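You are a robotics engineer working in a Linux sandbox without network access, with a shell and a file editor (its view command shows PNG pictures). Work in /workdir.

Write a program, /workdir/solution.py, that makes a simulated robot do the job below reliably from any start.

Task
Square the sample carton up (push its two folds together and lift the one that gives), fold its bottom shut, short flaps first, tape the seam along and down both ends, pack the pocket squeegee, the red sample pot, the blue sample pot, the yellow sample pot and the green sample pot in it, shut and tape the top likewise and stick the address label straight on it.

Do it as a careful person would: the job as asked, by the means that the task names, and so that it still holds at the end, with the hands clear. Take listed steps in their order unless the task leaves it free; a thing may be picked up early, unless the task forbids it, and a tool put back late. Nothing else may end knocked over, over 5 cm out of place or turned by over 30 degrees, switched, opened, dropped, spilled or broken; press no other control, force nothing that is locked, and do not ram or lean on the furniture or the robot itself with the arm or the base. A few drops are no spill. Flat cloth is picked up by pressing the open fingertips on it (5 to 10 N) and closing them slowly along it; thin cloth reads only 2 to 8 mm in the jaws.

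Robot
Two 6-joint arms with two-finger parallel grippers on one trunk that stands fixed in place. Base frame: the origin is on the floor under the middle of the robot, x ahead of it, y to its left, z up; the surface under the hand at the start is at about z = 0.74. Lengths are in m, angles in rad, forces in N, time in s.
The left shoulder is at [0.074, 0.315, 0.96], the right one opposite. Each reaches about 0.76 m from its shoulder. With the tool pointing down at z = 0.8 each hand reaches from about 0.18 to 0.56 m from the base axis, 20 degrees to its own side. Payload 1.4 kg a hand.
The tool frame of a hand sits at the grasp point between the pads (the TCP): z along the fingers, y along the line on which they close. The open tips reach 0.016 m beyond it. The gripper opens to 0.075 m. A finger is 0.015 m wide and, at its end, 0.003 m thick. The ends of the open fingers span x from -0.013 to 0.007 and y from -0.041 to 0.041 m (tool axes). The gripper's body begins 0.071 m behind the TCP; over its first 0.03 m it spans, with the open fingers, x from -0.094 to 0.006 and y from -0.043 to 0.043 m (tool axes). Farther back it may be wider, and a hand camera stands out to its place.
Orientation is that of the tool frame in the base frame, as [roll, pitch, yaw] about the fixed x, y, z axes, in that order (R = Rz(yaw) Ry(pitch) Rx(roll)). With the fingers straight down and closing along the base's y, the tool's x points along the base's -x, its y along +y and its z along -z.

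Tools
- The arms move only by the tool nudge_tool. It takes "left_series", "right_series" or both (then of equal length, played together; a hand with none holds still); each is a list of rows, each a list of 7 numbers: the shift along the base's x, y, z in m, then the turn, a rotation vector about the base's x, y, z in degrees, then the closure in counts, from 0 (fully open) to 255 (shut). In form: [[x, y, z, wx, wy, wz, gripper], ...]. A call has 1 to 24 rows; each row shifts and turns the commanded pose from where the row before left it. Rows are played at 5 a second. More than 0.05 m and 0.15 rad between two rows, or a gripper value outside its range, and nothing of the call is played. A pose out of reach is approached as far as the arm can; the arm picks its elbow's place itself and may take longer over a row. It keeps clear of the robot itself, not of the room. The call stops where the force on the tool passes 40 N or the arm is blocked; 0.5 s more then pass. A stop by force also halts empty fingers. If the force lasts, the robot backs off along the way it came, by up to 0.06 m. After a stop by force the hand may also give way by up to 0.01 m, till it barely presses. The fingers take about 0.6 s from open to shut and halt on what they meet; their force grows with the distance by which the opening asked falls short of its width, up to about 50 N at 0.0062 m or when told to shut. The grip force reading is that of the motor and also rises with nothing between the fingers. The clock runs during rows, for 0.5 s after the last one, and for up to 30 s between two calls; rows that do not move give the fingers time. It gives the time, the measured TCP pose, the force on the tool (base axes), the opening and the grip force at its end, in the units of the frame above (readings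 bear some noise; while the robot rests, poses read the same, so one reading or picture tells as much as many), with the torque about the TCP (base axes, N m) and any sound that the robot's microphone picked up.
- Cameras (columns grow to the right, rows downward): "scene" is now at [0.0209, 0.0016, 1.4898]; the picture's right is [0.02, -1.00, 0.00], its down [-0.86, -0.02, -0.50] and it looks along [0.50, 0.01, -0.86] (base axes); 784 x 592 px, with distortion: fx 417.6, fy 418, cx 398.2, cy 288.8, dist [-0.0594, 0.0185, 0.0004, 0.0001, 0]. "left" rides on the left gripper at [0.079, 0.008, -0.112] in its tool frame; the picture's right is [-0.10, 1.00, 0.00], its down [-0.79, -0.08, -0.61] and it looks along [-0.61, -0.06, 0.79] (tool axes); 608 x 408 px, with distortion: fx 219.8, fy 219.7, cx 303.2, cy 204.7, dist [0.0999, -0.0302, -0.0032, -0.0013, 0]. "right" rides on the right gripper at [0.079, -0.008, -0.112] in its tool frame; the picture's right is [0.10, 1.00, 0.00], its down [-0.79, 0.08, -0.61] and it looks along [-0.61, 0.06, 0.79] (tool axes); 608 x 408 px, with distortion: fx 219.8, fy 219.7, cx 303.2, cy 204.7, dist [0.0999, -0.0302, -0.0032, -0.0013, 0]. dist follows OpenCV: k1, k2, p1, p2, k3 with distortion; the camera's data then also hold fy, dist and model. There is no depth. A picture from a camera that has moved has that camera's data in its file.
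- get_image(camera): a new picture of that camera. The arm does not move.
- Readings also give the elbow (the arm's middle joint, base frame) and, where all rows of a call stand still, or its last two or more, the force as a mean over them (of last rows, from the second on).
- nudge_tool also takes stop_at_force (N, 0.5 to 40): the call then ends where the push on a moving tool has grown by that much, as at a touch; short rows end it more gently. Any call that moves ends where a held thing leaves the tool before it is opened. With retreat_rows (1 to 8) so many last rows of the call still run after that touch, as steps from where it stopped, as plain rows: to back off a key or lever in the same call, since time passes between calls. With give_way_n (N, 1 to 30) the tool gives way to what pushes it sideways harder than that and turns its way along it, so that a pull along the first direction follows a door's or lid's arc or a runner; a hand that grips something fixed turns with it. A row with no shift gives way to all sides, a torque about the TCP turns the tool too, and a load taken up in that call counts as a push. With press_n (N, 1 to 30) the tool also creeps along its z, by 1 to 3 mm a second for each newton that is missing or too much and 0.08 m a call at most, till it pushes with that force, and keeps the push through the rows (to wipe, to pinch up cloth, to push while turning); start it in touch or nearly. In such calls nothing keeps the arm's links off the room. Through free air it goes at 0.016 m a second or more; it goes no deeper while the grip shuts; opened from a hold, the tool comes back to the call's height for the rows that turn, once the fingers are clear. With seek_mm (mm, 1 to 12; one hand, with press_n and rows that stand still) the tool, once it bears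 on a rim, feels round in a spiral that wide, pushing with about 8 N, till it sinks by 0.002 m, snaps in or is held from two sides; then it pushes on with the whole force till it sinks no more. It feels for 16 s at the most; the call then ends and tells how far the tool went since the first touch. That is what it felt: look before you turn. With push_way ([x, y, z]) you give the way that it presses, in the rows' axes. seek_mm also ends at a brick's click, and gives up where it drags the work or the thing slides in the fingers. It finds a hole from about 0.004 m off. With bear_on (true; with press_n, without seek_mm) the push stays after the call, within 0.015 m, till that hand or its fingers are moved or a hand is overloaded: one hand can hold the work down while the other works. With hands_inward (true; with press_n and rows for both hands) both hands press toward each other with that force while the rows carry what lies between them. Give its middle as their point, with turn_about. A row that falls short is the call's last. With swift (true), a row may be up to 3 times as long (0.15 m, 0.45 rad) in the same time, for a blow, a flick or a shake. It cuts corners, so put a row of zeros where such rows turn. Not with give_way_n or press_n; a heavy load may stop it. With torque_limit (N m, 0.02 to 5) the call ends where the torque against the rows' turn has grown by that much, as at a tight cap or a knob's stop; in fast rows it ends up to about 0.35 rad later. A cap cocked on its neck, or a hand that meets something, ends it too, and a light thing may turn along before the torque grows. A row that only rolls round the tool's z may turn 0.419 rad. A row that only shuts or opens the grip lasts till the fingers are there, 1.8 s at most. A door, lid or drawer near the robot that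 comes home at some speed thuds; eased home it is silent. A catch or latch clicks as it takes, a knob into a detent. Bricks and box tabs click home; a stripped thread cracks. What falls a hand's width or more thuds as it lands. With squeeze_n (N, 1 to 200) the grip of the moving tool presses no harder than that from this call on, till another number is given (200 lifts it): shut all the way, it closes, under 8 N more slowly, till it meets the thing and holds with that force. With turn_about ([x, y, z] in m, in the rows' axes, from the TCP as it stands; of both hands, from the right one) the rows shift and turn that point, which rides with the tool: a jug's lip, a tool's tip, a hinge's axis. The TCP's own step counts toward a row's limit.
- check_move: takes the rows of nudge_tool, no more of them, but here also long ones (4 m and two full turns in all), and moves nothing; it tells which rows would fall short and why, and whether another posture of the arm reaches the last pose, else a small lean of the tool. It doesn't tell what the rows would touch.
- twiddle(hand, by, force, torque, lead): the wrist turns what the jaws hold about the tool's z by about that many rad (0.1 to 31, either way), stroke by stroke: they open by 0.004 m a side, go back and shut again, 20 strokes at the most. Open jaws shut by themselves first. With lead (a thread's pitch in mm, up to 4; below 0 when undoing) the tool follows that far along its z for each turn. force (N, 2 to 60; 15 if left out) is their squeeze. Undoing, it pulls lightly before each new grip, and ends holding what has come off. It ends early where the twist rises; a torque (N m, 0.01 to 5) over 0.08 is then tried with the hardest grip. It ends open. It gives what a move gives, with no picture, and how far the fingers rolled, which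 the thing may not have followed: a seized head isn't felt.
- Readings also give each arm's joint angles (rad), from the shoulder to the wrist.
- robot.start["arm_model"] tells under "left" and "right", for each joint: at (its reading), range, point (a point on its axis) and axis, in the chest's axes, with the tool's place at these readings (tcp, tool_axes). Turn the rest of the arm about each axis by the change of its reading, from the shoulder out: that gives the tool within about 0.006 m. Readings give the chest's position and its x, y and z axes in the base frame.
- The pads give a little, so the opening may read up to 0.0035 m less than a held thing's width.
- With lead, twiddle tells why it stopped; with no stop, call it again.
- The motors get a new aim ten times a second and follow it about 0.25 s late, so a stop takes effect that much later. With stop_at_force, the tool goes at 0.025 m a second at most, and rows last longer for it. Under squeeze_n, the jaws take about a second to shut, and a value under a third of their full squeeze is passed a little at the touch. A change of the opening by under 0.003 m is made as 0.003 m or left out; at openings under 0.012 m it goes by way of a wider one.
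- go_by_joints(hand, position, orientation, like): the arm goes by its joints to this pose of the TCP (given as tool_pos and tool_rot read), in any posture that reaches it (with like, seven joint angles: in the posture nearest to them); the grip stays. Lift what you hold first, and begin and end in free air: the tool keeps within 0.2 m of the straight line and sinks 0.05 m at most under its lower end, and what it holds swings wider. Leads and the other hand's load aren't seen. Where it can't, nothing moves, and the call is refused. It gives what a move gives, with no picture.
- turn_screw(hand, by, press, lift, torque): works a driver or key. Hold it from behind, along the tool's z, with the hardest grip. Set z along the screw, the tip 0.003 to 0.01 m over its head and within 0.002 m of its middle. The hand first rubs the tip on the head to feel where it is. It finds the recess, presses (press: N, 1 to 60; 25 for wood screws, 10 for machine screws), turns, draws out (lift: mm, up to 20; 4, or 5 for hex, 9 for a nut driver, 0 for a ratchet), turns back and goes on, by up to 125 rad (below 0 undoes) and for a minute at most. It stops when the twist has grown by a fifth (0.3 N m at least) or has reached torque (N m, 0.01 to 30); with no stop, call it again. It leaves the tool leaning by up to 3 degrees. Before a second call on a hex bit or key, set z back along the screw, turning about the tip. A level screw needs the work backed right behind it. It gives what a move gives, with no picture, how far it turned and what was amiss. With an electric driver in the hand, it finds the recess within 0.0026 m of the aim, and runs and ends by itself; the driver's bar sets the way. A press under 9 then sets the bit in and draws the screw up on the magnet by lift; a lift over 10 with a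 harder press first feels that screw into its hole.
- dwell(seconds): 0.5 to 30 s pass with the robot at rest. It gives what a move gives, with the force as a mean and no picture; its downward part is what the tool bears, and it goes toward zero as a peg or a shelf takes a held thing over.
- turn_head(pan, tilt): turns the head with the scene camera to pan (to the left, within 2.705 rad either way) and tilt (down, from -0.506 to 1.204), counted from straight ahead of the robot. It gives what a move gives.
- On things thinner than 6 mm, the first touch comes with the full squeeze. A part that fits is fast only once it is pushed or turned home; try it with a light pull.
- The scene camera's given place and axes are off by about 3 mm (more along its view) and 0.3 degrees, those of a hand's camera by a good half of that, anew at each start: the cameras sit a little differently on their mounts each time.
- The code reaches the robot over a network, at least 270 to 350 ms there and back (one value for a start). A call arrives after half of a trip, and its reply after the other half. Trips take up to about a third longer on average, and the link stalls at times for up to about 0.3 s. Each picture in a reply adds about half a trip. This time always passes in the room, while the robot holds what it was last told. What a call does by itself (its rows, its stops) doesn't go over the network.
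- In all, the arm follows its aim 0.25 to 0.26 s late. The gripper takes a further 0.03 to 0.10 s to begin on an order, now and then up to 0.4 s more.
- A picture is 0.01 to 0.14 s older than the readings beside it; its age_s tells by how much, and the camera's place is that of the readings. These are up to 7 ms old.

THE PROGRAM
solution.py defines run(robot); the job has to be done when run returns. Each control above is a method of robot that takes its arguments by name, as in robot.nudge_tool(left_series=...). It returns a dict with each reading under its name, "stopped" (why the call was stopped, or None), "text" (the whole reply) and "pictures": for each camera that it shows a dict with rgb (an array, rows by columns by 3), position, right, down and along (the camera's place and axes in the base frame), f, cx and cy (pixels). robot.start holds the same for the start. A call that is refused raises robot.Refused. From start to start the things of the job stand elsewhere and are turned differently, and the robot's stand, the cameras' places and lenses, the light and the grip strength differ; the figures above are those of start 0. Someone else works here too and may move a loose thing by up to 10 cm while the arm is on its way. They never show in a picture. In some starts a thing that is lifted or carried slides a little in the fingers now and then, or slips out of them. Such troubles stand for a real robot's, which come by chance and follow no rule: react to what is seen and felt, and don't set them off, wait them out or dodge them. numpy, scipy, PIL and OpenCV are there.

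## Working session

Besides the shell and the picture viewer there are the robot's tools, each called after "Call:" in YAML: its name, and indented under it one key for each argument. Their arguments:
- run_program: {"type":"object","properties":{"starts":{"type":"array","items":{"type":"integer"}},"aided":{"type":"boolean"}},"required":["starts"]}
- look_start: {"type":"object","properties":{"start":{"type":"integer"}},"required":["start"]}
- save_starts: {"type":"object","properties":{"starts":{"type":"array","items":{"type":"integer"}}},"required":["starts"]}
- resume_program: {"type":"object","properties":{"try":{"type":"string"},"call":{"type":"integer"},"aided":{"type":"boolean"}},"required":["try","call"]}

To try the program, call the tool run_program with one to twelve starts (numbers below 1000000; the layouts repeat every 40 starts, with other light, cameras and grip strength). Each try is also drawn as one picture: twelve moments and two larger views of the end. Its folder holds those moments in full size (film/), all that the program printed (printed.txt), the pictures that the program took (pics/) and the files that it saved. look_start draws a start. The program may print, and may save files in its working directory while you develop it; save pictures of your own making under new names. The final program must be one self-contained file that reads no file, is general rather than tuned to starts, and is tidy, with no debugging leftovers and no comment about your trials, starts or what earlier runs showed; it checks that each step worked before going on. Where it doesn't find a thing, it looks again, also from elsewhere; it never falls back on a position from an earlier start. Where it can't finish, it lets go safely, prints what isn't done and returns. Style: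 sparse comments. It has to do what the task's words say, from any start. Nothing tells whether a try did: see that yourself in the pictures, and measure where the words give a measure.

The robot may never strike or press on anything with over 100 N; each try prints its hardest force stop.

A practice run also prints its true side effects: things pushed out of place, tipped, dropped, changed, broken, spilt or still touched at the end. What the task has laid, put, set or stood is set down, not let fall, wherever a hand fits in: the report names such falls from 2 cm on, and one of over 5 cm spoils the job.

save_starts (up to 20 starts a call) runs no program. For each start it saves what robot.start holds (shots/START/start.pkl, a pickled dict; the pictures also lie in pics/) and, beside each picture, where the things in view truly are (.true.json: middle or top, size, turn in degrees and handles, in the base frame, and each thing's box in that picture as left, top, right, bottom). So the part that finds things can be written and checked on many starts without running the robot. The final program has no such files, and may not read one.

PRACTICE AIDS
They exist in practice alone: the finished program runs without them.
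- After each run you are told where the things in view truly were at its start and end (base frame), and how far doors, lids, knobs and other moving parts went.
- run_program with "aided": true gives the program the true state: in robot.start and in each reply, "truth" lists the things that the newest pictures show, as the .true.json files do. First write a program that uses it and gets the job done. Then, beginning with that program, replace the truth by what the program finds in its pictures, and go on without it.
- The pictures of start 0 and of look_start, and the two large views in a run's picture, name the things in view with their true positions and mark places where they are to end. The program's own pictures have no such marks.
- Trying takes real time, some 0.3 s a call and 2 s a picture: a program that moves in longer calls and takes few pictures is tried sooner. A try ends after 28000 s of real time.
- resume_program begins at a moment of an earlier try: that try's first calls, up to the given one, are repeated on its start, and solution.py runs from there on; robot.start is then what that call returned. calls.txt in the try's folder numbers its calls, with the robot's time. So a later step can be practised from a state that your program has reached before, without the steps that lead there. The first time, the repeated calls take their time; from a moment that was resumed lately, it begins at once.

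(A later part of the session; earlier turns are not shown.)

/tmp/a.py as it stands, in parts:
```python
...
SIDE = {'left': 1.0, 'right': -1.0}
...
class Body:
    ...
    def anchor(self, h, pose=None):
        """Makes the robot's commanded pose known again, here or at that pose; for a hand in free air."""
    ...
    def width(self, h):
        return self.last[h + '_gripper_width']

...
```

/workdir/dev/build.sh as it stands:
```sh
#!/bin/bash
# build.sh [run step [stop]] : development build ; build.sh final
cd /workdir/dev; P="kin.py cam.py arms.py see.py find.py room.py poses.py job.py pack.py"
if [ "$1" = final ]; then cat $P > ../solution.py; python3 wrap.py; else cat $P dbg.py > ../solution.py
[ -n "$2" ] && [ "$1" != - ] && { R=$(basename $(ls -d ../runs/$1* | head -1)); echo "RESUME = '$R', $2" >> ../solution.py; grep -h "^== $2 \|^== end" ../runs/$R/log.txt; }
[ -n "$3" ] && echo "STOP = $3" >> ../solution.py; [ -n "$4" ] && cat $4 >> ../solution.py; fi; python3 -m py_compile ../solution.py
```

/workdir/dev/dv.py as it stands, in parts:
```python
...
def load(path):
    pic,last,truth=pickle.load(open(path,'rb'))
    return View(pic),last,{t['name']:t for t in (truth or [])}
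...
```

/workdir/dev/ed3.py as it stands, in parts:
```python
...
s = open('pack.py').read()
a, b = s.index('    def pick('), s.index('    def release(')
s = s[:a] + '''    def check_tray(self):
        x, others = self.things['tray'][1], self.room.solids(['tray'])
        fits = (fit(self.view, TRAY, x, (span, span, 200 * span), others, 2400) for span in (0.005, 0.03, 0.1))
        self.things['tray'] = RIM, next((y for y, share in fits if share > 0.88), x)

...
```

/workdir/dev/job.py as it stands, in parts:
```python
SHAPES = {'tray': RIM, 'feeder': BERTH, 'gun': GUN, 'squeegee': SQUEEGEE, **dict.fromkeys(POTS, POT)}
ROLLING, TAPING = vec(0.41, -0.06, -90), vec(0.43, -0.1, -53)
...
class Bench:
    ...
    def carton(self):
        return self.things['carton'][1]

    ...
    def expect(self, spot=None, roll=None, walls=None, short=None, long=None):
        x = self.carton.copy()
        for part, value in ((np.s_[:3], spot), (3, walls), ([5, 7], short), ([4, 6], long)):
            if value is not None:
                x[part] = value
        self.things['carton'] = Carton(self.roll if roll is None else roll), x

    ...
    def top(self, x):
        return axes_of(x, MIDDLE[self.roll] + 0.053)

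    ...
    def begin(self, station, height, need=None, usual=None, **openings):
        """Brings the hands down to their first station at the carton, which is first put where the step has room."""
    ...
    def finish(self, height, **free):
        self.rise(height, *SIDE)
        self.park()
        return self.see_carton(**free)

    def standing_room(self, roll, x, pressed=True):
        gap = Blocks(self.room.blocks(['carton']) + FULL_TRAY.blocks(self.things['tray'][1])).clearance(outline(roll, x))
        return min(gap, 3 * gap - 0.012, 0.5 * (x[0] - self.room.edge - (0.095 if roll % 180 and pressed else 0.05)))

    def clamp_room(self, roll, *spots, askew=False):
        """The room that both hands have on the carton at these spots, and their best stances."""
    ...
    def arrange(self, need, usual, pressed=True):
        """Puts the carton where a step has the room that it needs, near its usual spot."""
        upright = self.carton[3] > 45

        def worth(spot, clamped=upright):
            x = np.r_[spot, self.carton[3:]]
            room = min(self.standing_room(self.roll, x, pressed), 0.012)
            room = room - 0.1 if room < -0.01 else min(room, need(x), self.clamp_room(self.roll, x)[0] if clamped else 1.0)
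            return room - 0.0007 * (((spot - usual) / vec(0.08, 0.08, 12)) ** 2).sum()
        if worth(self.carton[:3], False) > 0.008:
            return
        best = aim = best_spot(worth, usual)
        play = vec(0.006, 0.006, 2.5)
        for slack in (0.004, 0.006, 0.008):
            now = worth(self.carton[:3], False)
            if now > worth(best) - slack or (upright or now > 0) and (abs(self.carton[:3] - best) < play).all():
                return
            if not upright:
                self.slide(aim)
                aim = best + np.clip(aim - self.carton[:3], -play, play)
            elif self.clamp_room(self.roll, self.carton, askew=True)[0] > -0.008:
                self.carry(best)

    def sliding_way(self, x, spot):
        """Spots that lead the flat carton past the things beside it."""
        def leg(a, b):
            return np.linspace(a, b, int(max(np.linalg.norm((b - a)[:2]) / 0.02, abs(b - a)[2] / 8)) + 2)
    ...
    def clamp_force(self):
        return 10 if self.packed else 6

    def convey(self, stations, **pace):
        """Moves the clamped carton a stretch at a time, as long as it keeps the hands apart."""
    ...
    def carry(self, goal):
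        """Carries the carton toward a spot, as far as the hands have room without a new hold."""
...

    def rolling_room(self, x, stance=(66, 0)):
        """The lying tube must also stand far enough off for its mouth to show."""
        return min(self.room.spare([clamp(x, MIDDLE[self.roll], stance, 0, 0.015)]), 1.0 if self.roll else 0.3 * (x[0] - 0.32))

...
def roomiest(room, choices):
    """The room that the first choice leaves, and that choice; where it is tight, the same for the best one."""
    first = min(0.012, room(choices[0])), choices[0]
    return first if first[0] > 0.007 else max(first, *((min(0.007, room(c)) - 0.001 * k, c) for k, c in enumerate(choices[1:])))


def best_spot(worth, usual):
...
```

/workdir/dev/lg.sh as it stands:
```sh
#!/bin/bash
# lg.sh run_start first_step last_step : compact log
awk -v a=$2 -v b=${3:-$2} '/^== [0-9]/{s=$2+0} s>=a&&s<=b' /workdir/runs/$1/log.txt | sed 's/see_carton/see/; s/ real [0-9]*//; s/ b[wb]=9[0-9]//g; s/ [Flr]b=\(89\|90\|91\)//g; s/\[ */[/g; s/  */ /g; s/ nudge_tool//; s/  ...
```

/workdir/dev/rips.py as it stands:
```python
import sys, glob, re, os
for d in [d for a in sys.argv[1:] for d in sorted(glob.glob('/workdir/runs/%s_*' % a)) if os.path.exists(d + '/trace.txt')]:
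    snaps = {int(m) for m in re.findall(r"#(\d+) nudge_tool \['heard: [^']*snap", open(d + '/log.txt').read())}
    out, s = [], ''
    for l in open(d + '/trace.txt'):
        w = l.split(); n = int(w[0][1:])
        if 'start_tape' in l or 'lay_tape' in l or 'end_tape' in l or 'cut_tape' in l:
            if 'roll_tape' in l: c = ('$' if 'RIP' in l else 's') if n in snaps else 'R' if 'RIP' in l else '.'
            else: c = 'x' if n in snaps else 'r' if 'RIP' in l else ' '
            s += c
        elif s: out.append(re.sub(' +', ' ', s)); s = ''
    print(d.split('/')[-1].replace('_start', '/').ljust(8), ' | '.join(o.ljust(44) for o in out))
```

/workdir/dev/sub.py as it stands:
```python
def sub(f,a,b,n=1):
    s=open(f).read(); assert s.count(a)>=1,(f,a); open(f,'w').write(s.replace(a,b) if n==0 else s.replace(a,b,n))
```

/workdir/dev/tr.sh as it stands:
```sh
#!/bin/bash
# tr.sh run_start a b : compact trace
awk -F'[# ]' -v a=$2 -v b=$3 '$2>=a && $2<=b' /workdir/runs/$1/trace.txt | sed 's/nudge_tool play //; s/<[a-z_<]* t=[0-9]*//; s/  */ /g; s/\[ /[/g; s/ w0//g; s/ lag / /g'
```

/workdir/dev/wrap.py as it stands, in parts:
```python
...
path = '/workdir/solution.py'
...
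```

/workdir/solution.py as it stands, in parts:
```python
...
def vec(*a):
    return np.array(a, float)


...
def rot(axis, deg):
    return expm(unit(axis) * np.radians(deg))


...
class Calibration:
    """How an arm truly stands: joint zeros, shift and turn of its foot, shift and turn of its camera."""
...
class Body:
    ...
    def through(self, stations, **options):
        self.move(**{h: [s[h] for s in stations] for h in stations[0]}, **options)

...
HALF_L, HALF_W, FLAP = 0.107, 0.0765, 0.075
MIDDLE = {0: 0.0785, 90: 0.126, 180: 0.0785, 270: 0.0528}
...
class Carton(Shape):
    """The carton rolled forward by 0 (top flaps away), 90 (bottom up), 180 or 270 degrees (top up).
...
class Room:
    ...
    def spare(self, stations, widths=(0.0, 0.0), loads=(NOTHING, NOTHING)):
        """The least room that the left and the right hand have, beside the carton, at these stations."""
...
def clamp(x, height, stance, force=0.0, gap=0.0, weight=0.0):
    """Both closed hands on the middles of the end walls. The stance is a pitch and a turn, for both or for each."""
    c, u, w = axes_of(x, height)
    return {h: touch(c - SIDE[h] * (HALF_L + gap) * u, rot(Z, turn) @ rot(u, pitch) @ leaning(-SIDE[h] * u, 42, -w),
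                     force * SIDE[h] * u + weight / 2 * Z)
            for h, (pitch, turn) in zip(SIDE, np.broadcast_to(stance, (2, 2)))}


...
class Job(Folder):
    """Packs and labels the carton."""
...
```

```bash
cd /workdir/dev; python3 - <<'E'
from sub import sub
sub('job.py', '''                self.carry(best)

''', '''                self.carry(best)
            elif self.roll % 180:
                self.swivel()

''')
sub('job.py', '''    def rolling_room(self''', '''    def swivel(self):
        """Turns a carton that stands end on by its long walls, so that the hands reach its ends again."""
        quarter, force = vec(0, 0, 90 * np.sign(self.carton[2] + 90)), self.clamp_force()

        def station(x, pitch, gap=0.02, push=0.0, lift=0.0):
            return clamp(x[:3] - quarter, MIDDLE[self.roll] + lift, (pitch, 0), push, gap + HALF_W - HALF_L)

        def worth(spot):
            return min(0.012, self.room.spare([station(spot, pitch)]), self.clamp_room(self.roll, spot)[0],
                       self.standing_room(self.roll, np.r_[spot, self.carton[3:]]))
        room, pitch = roomiest(lambda pitch: self.room.spare([station(self.carton, pitch)]), (30, 45, 15))
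        if room < -0.008:
            return
        spot = best_spot(worth, ROLLING + quarter / 2)
        x = self.begin(lambda x: station(x, pitch), 0.08)[:3]
        self.body.through([station(x, pitch, 0, push) for push in (0, force)], step=0.008, rest=2)
        self.convey([station(y, pitch, 0, force, 0.018) for y in np.linspace(x, spot, 6)], step=0.012, turn=0.05)
        self.body.through([station(spot, pitch, 0, force, -0.002), station(spot, pitch, 0), station(spot, pitch)], step=0.008)
        self.expect(spot)
        self.finish(0.08)

    def rolling_room(self''')
E
./build.sh - 0 99; cat > z7.py <<'E'
import sys, glob, pickle, os, time
sys.path.insert(0, '/workdir'); os.chdir('/tmp')
from solution import *
class Fake:
    Refused = RuntimeError
    start = pickle.load(open(sorted(glob.glob('/workdir/shots/*/start.pkl'))[0], 'rb'))
for f in ['110_start119/state_5', '110_start135/state_6', '110_start157/state_6', '110_start118/state_16', '110_start116/state_6']:
    job = Job(Fake()); b = job.body
    d, cal, _, _, more, things, room = pickle.load(open('/workdir/runs/%s.pkl' % f, 'rb'))
    b.__dict__.update(d); job.__dict__.update(more); job.room.__dict__.update(room)
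    b.cal = {h: Calibration(h, x) for h, x in cal.items()}
    job.things.update({k: (SHAPES[k] if r is None else Carton(r), x) for k, (r, x) in things.items()})
    b.pose = b.aim; self = job; job.expect(long=90); x0 = job.carton.copy(); c, u, w = job.top(x0); piv = c - 0.07 * u + 0.054 * w
    for t in (15, 25, 35, 55):
        job.expect(vec(*(piv + rot(Z, t) @ (c - piv))[:2], x0[2] + t))
        quarter = vec(0, 0, 90)
        def station(x, pitch, gap=0.02, push=0.0, lift=0.0):
            return clamp(x[:3] - quarter, MIDDLE[self.roll] + lift, (pitch, 0), push, gap + HALF_W - HALF_L)
        def worth(spot):
            return min(0.012, self.room.spare([station(spot, pitch)]), self.clamp_room(self.roll, spot)[0], self.standing_room(self.roll, np.r_[spot, self.carton[3:]]))
        room, pitch = roomiest(lambda pitch: self.room.spare([station(self.carton, pitch)]), (30, 45, 15))
        t0 = time.time(); spot = best_spot(worth, ROLLING + quarter / 2)
        print(f[9:], job.carton[:3].round(2), 'end %.0f side %.0f/%d' % (1000 * self.clamp_room(self.roll, self.carton, askew=True)[0], 1000 * room, pitch), spot.round(2), '%.0f' % (1000 * worth(spot)), '%.1fs' % (time.time() - t0))
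E
OMP_NUM_THREADS=1 python3 z7.py; sed -n 150,200p dbg.py
```

```text
119/state_5 [  0.45  -0.13 -34.25] end 8 side 12/30 [  0.41  -0.06 -45.  ] 12 0.0s
119/state_5 [  0.46  -0.12 -24.25] end -74 side 12/30 [  0.41  -0.06 -45.  ] 12 0.0s
119/state_5 [  0.47  -0.11 -14.25] end -167 side 12/30 [  0.41  -0.06 -45.  ] 12 0.0s
119/state_5 [ 0.5  -0.09  5.75] end -306 side 12/30 [  0.41  -0.06 -45.  ] 12 0.1s
135/state_6 [  0.45  -0.13 -39.66] end 22 side 7/45 [  0.43  -0.09 -46.81] 11 0.6s
135/state_6 [  0.47  -0.12 -29.66] end -19 side 11/30 [  0.38  -0.12 -45.94] 12 0.4s
135/state_6 [  0.48  -0.11 -19.66] end -116 side 12/30 [  0.38  -0.12 -45.94] 12 0.4s
135/state_6 [ 0.5  -0.09  0.34] end -274 side 12/30 [  0.38  -0.12 -45.94] 12 0.4s
157/state_6 [  0.46  -0.13 -38.33] end 8 side 7/45 [  0.45  -0.09 -45.  ] 12 0.4s
157/state_6 [  0.47  -0.13 -28.33] end -32 side 12/30 [  0.41  -0.06 -45.  ] 12 0.0s
157/state_6 [  0.48  -0.12 -18.33] end -133 side 12/30 [  0.41  -0.06 -45.  ] 12 0.0s
157/state_6 [ 0.51 -0.1   1.67] end -282 side 12/30 [  0.41  -0.06 -45.  ] 12 0.1s
118/state_16 [  0.44  -0.07 -39.93] end -10 side 7/45 [  0.42   0.03 -45.94] 11 0.6s
118/state_16 [  0.45  -0.07 -29.93] end -38 side 12/30 [  0.42   0.06 -44.19] 12 1.1s
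118/state_16 [  0.47  -0.06 -19.93] end -72 side 12/30 [  0.42   0.06 -44.19] 12 1.2s
118/state_16 [ 0.49 -0.04  0.07] end -262 side 12/30 [  0.42   0.06 -44.19] 12 1.1s
116/state_6 [  0.46  -0.13 -33.64] end -4 side 7/30 [  0.41  -0.06 -45.  ] 12 0.0s
116/state_6 [  0.47  -0.12 -23.64] end -80 side 12/30 [  0.41  -0.06 -45.  ] 12 0.0s
116/state_6 [  0.49  -0.12 -13.64] end -171 side 12/30 [  0.41  -0.06 -45.  ] 12 0.0s
116/state_6 [ 0.51 -0.09  6.36] end -307 side 12/30 [  0.41  -0.06 -45.  ] 12 0.1s
_wrap(Room, 'route', lambda r, room, h, goal: r[1] < -0.004 and log(f'  !! route {h} {callers()} {r[1] * 1000:.0f}'))


def keep(job, i):
    b = job.body
    d = {k: v for k, v in b.__dict__.items() if k not in ('robot', 'cal', 'last')}
    more = {k: v for k, v in job.__dict__.items() if k not in ('body', 'room', 'things', 'view', 'seen', 'loose')}
    more['backdrops'] = {p: {**v.__dict__, 'slopes': {}} for p, v in job.backdrops.items()}
    things = {k: (getattr(s, 'roll', None), x) for k, (s, x) in job.things.items()}
    room = {k: v for k, v in job.room.__dict__.items() if k not in ('body', 'things', 'known', 'trunk')}
    pickle.dump((d, {h: c.x for h, c in b.cal.items()}, b.robot.n, b.robot.truth, more, things, room), open(f'state_{i}.pkl', 'wb'))


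def run(robot):
    global JOB
    JOB = job = Job(Counted(robot))
    b, first = job.body, 0
    if RESUME:
        first = RESUME[1]
        d, cal, b.robot.n, b.robot.truth, more, things, room = pickle.load(open(f'/workdir/runs/{RESUME[0]}/state_{first}.pkl', 'rb'))
        b.__dict__.update(d); job.__dict__.update(more); room.setdefault('poster', [f for f in room.get('fixed', []) if f[0][0] > .3]); job.room.__dict__.update(room)
        b.cal = {h: Calibration(h, x) for h, x in cal.items()}
        for p in PANS:
            v = View.__new__(View); v.__dict__.update(more['backdrops'][p] if 'backdrops' in more else pickle.load(open('/workdir/runs/048_start16/v/0036_scene.pkl', 'rb')))
            if 'backdrops' not in more: v.backdrop = None; backdrop(v, v.things['carton'][1])
            job.backdrops[p] = v
        job.things.update({k: (SHAPES[k] if r is None else Carton(r), x) for k, (r, x) in things.items()})
        job.packed = list(job.packed); job.see_carton()
    for i, (text, step) in list(enumerate(job.steps()))[first:STOP]:
        keep(job, i)
        log(f'== {i} {text} call {b.robot.n} t={b.last["time_s"]:.0f} real {time.time() - T0:.0f}')
        try:
            job.attempt(step)
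            if i == 0: log('  edge', round(job.room.edge, 3), 'poster', [p[0].round(3) for p in job.room.poster])
        except Exception:
            log(traceback.format_exc()[-900:])
            return
    keep(job, i + 1)
    log(f'== end call {b.robot.n} t={b.last["time_s"]:.0f} real {time.time() - T0:.0f}')
```

```bash
cd /workdir/dev; W=170 ./lg.sh 110_start119 5 6 | head -16 | cut -c1-130; ./tr.sh 110_start119 388 402 | cut -c1-60; cat > x7.py <<'E'


_see = Job.see_carton
def _first(self, **k):
    Job.see_carton = _see
    for h in SIDE: self.body.anchor(h); self.body.grip[h] = float(np.clip(round(255 * (1 - self.body.width(h) / 0.075)), 0, 255))
    self.expect(long=90)
    return _see(self, **k)
Job.see_carton = _first
E
./build.sh 110_start119 5 6 x7.py
```

```text
== 5 tape the bottom call 292 t=776
 arranged [425 -131 -49.3] need 19 stand 25 clamp 9
 search gun [491 -613 23.1] err [3 7 3.1]
 #303 hover gun [481 -617 20.8] err [-7 3 0.8] 1.07
 #307 see [425 -132 -49.5 88.0 53 88 53 88] 0.83 | T 
 #321 see [429 -128 -49.4 88.0 90 88 90 88] 0.93 | T [430 -132 866] 38.7 bt=5 Ft=-2 lw=89
 #364 ['heard: snap']
 #400 see [500 -97 -9.9 88.0 90 88 90 88] 0.74 | T 
 taped 1.0
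 #400 tab scene True [79 71 71 71 70 57 31 11 2 1]
 arranged [500 -97 -9.9] need -60 stand 63 clamp -304
 search gun [501 -612 25.3] err [3 6 2.3]
 #409 hover gun [492 -615 23.0] err [-6 3 -0.0] 1.09
 #413 see [500 -97 -10.0 88.0 90 88 90 88] 0.77 | T 
 #427 see [503 -95 -12.2 88.0 90 88 90 88] 0.70 | T [502 -96 866] 78.8 bt=4 lw=89
 !! #429 start_tape<tape<attempt right margin -1.23 at 31/32 j3
#388 return_gun | l [431 -23 998] [0 5 1] 1d F [2 0 1] | r [
#389 return_gun | l [431 -23 998] [0 5 1] 1d F [1 0 0] | r [
#390 return_gun | l [431 -23 998] [0 5 1] 1d F [0 0 1] | r [
#391 lay_gun | l [431 -23 998] [0 5 1] 1d F [1 0 1] | r [443
#392 lay_gun | l [431 -23 999] [0 5 1] 1d F [4 -1 3] | r [44
#393 lay_gun | l [431 -23 998] [0 5 1] 1d F [1 0 1] | r [448
#394 lay_gun | l [431 -23 998] [0 5 1] 1d F [2 -1 1] | r [44
#395 lay_gun | l [431 -23 998] [0 5 1] 1d F [2 0 0] | r [446
#396 lay_gun | l [431 -23 998] [0 5 1] 1d F [2 1 1] | r [448
#397 rise | l [431 -23 998] [0 5 1] 1d F [1 0 1] | r [446 -6
#398 park 
#399 park 
#401 turn_head look look 
== 5 tape the bottom call 292 t=776 real 1447
```

Call:
resume_program:
  try: "110_start119"
  call: 399
  aided: true

```text
start 119: the program ran to its end; ended at 1245 s after 128 calls; force stops 0; side effects: none; picture: runs/111_start119/film.png
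truly, at the start (base frame, m): sample carton middle [0.466, -0.115, 0.742], turned -61.0 degrees; pocket squeegee middle [0.49, 0.309, 0.755], turned -154.0 degrees; sample carton inside top [0.427, -0.136, 0.818], turned -61.0 degrees; red sample pot middle [0.561, 0.253, 0.765], turned -169.0 degrees; blue sample pot middle [0.481, 0.219, 0.765], turned -160.0 degrees; yellow sample pot middle [0.594, 0.174, 0.765], turned -151.0 degrees; green sample pot middle [0.515, 0.141, 0.765], turned -142.0 degrees; address label middle [0.584, -0.442, 0.815], turned -79.0 degrees; sample carton back bottom flap middle [0.461, -0.289, 0.751], turned to 0.0 degrees (shut 90.0, open 0.0); sample carton right bottom flap middle [0.479, -0.313, 0.744], turned to -0.0 degrees (shut 90.0, open 0.0); red tape gun middle [0.488, -0.62, 0.769], turned 20.0 degrees; goods tray middle [0.521, 0.236, 0.746], turned -157.0 degrees; label feeder middle [0.61, -0.437, 0.777], turned -79.0 degrees; sample carton front bottom flap middle [0.388, -0.158, 0.742], turned to 0.0 degrees (shut 90.0, open 0.0); sample carton back wall middle [0.539, -0.245, 0.751], turned to 178.0 degrees (shut 90.0, open 0.0); sample carton left bottom flap middle [0.377, -0.13, 0.748], turned to 0.0 degrees (shut 90.0, open 0.0)
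truly, at the end (base frame, m): sample carton middle [0.372, -0.182, 0.866], turned -52.0 degrees; pocket squeegee middle [0.49, 0.309, 0.755], turned -154.0 degrees; sample carton inside top [0.433, -0.135, 0.911], turned -52.0 degrees; red sample pot middle [0.561, 0.253, 0.765], turned -169.0 degrees; blue sample pot middle [0.481, 0.219, 0.765], turned -160.0 degrees; yellow sample pot middle [0.594, 0.174, 0.765], turned -151.0 degrees; green sample pot middle [0.515, 0.141, 0.765], turned -142.0 degrees; address label middle [0.584, -0.442, 0.815], turned -79.0 degrees; red tape gun middle [0.497, -0.617, 0.769], turned 23.0 degrees; sample carton front bottom flap middle [0.403, -0.159, 0.917], turned to 90.3 degrees (shut 90.0, open 0.0); sample carton right bottom flap middle [0.476, -0.19, 0.913], turned to 90.9 degrees (shut 90.0, open 0.0); label feeder middle [0.61, -0.437, 0.777], turned -79.0 degrees; sample carton front top flap middle [0.373, -0.182, 0.778], turned to 0.9 degrees (shut 90.0, open 0.0); sample carton right top flap middle [0.499, -0.22, 0.782], turned to 0.4 degrees (shut 90.0, open 0.0); goods tray middle [0.521, 0.236, 0.746], turned -157.0 degrees
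truly, parts that move: sample carton back bottom flap turns from 90 (shut) to 0 (open) degrees: 0 at the start, -2.1 to 90.4 on the way, 90.3 at the end; sample carton right bottom flap turns from 90 (shut) to 0 (open) degrees: -0 at the start, -0 to 149.5 on the way, 90.9 at the end; sample carton front bottom flap turns from 90 (shut) to 0 (open) degrees: 0 at the start, -1.7 to 90.4 on the way, 90.3 at the end; sample carton back wall turns from 90 (shut) to 0 (open) degrees: 178 at the start, 45 to 178 on the way, 90.8 at the end; sample carton left bottom flap turns from 90 (shut) to 0 (open) degrees: 0 at the start, 0 to 149.7 on the way, 90.9 at the end; sample carton left wall turns from 90 (shut) to 0 (open) degrees: 2 at the start, 2 to 135 on the way, 89.2 at the end; sample carton left top flap turns from 90 (shut) to 0 (open) degrees: 0 at the start, 0 to 0.3 on the way, 0.2 at the end; sample carton front top flap turns from 90 (shut) to 0 (open) degrees: 0 at the start, 0 to 2.1 on the way, 0.9 at the end
```

```bash
cd /workdir/dev; cut -c1-130 ../runs/111_start119/log.txt; python3 rips.py 111; OMP_NUM_THREADS=1 python3 tab2.py 111; tail -8 tab2.py
```

```text
  #295 see_carton [501 -97 -10.2 88.0 90 88 90 88] 0.75  | T 
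== 5 tape the bottom call 295 t=999 real 900
  #308 see_carton [409 -57 -42.3 88.0 90 88 90 88] 0.76  | T 
  #324 see_carton [431 -129 -51.6 88.0 90 88 90 88] 0.81  | T Fb=90 rb=91
  arranged [431 -129 -51.6] need 20 stand 28 clamp 21
  search gun [502 -611 25.2] err [4 7 2.2]
  #334 hover gun [492 -615 23.0] err [-6 3 -0.0] 1.08
  #338 see_carton [431 -129 -51.5 88.0 90 88 90 88] 0.78  | T 
  #351 see_carton [435 -132 -52.1 88.0 90 88 90 88] 0.94  | T bb=90 Fb=90 lb=91 lw=89 rb=91
  #398 nudge_tool ['heard: snap']
  #417 see_carton [434 -131 -51.0 88.0 90 88 90 88] 0.80  | T Fb=90 rb=91
  taped 1.0
  #417 tab scene True [70 62 60 61 62 61 59 57 53 43]
  #419 tab right True [83 82 81 80 80 82 79 80 81 65]
== end call 420 t=1245 real 1196
111/119   . .RRR R..RRR .RRRRRR Rr.R..s.             
W, H = 1300 // k, 1060 // k
tiles = [im for r in res for im in r]
if k == 5: tiles = tiles[::2] + tiles[1::2]
S = Image.new('RGB', (1300, H * ((len(tiles) + k - 1) // k)))
for i, (im, text) in enumerate(tiles):
    im = im.resize((W, H - 2), Image.LANCZOS); ImageDraw.Draw(im).text((12, H - 16), text, fill='yellow')
    S.paste(im, (i % k * W, i // k * H))
S.save('/workdir/pics/b.png')Traceback (most recent call last):
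    fh = fp.fileno()
         ^^^^^^^^^
AttributeError: '_idat' object has no attribute 'fileno'

During handling of the above exception, another exception occurred:

Traceback (most recent call last):
  File "/workdir/dev/tab2.py", line 56, in <module>
    S.save('/workdir/pics/b.png')
    ~~~~~~^^^^^^^^^^^^^^^^^^^^^^^
ValueError: cannot write empty image
```

```bash
cd /workdir/dev; ./build.sh final; python3 lint.py | tail -4 | cut -c1-150; rm final_111.py; cp ../solution.py final_112.py; df -h /workdir | tail -1; free -m | head -2
```

```text
DEEP                     lambda a, moment, push: {'left': holding_far_flap(rim, 88, np.interp(a, (40, 85), (1.0, 0.6)), push),
                                                                 'right': on_near_flap(rim, a, moment)})
unused run
2807 Counter({120: 70, 130: 5})
['# The left hand leaves first: its fingertip may have dug into the card.', "# The hand's pitch in taking each thing, and its stations along the carto
["            print(f'Stopped, as {trouble}. Not done:', '; '.join(text for text, _ in steps[i:]))"]
/dev/vda        252G   42G   41G  51% /
               total        used        free      shared  buff/cache   available
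Mem:            3984         380        3497          13         360        3603
```

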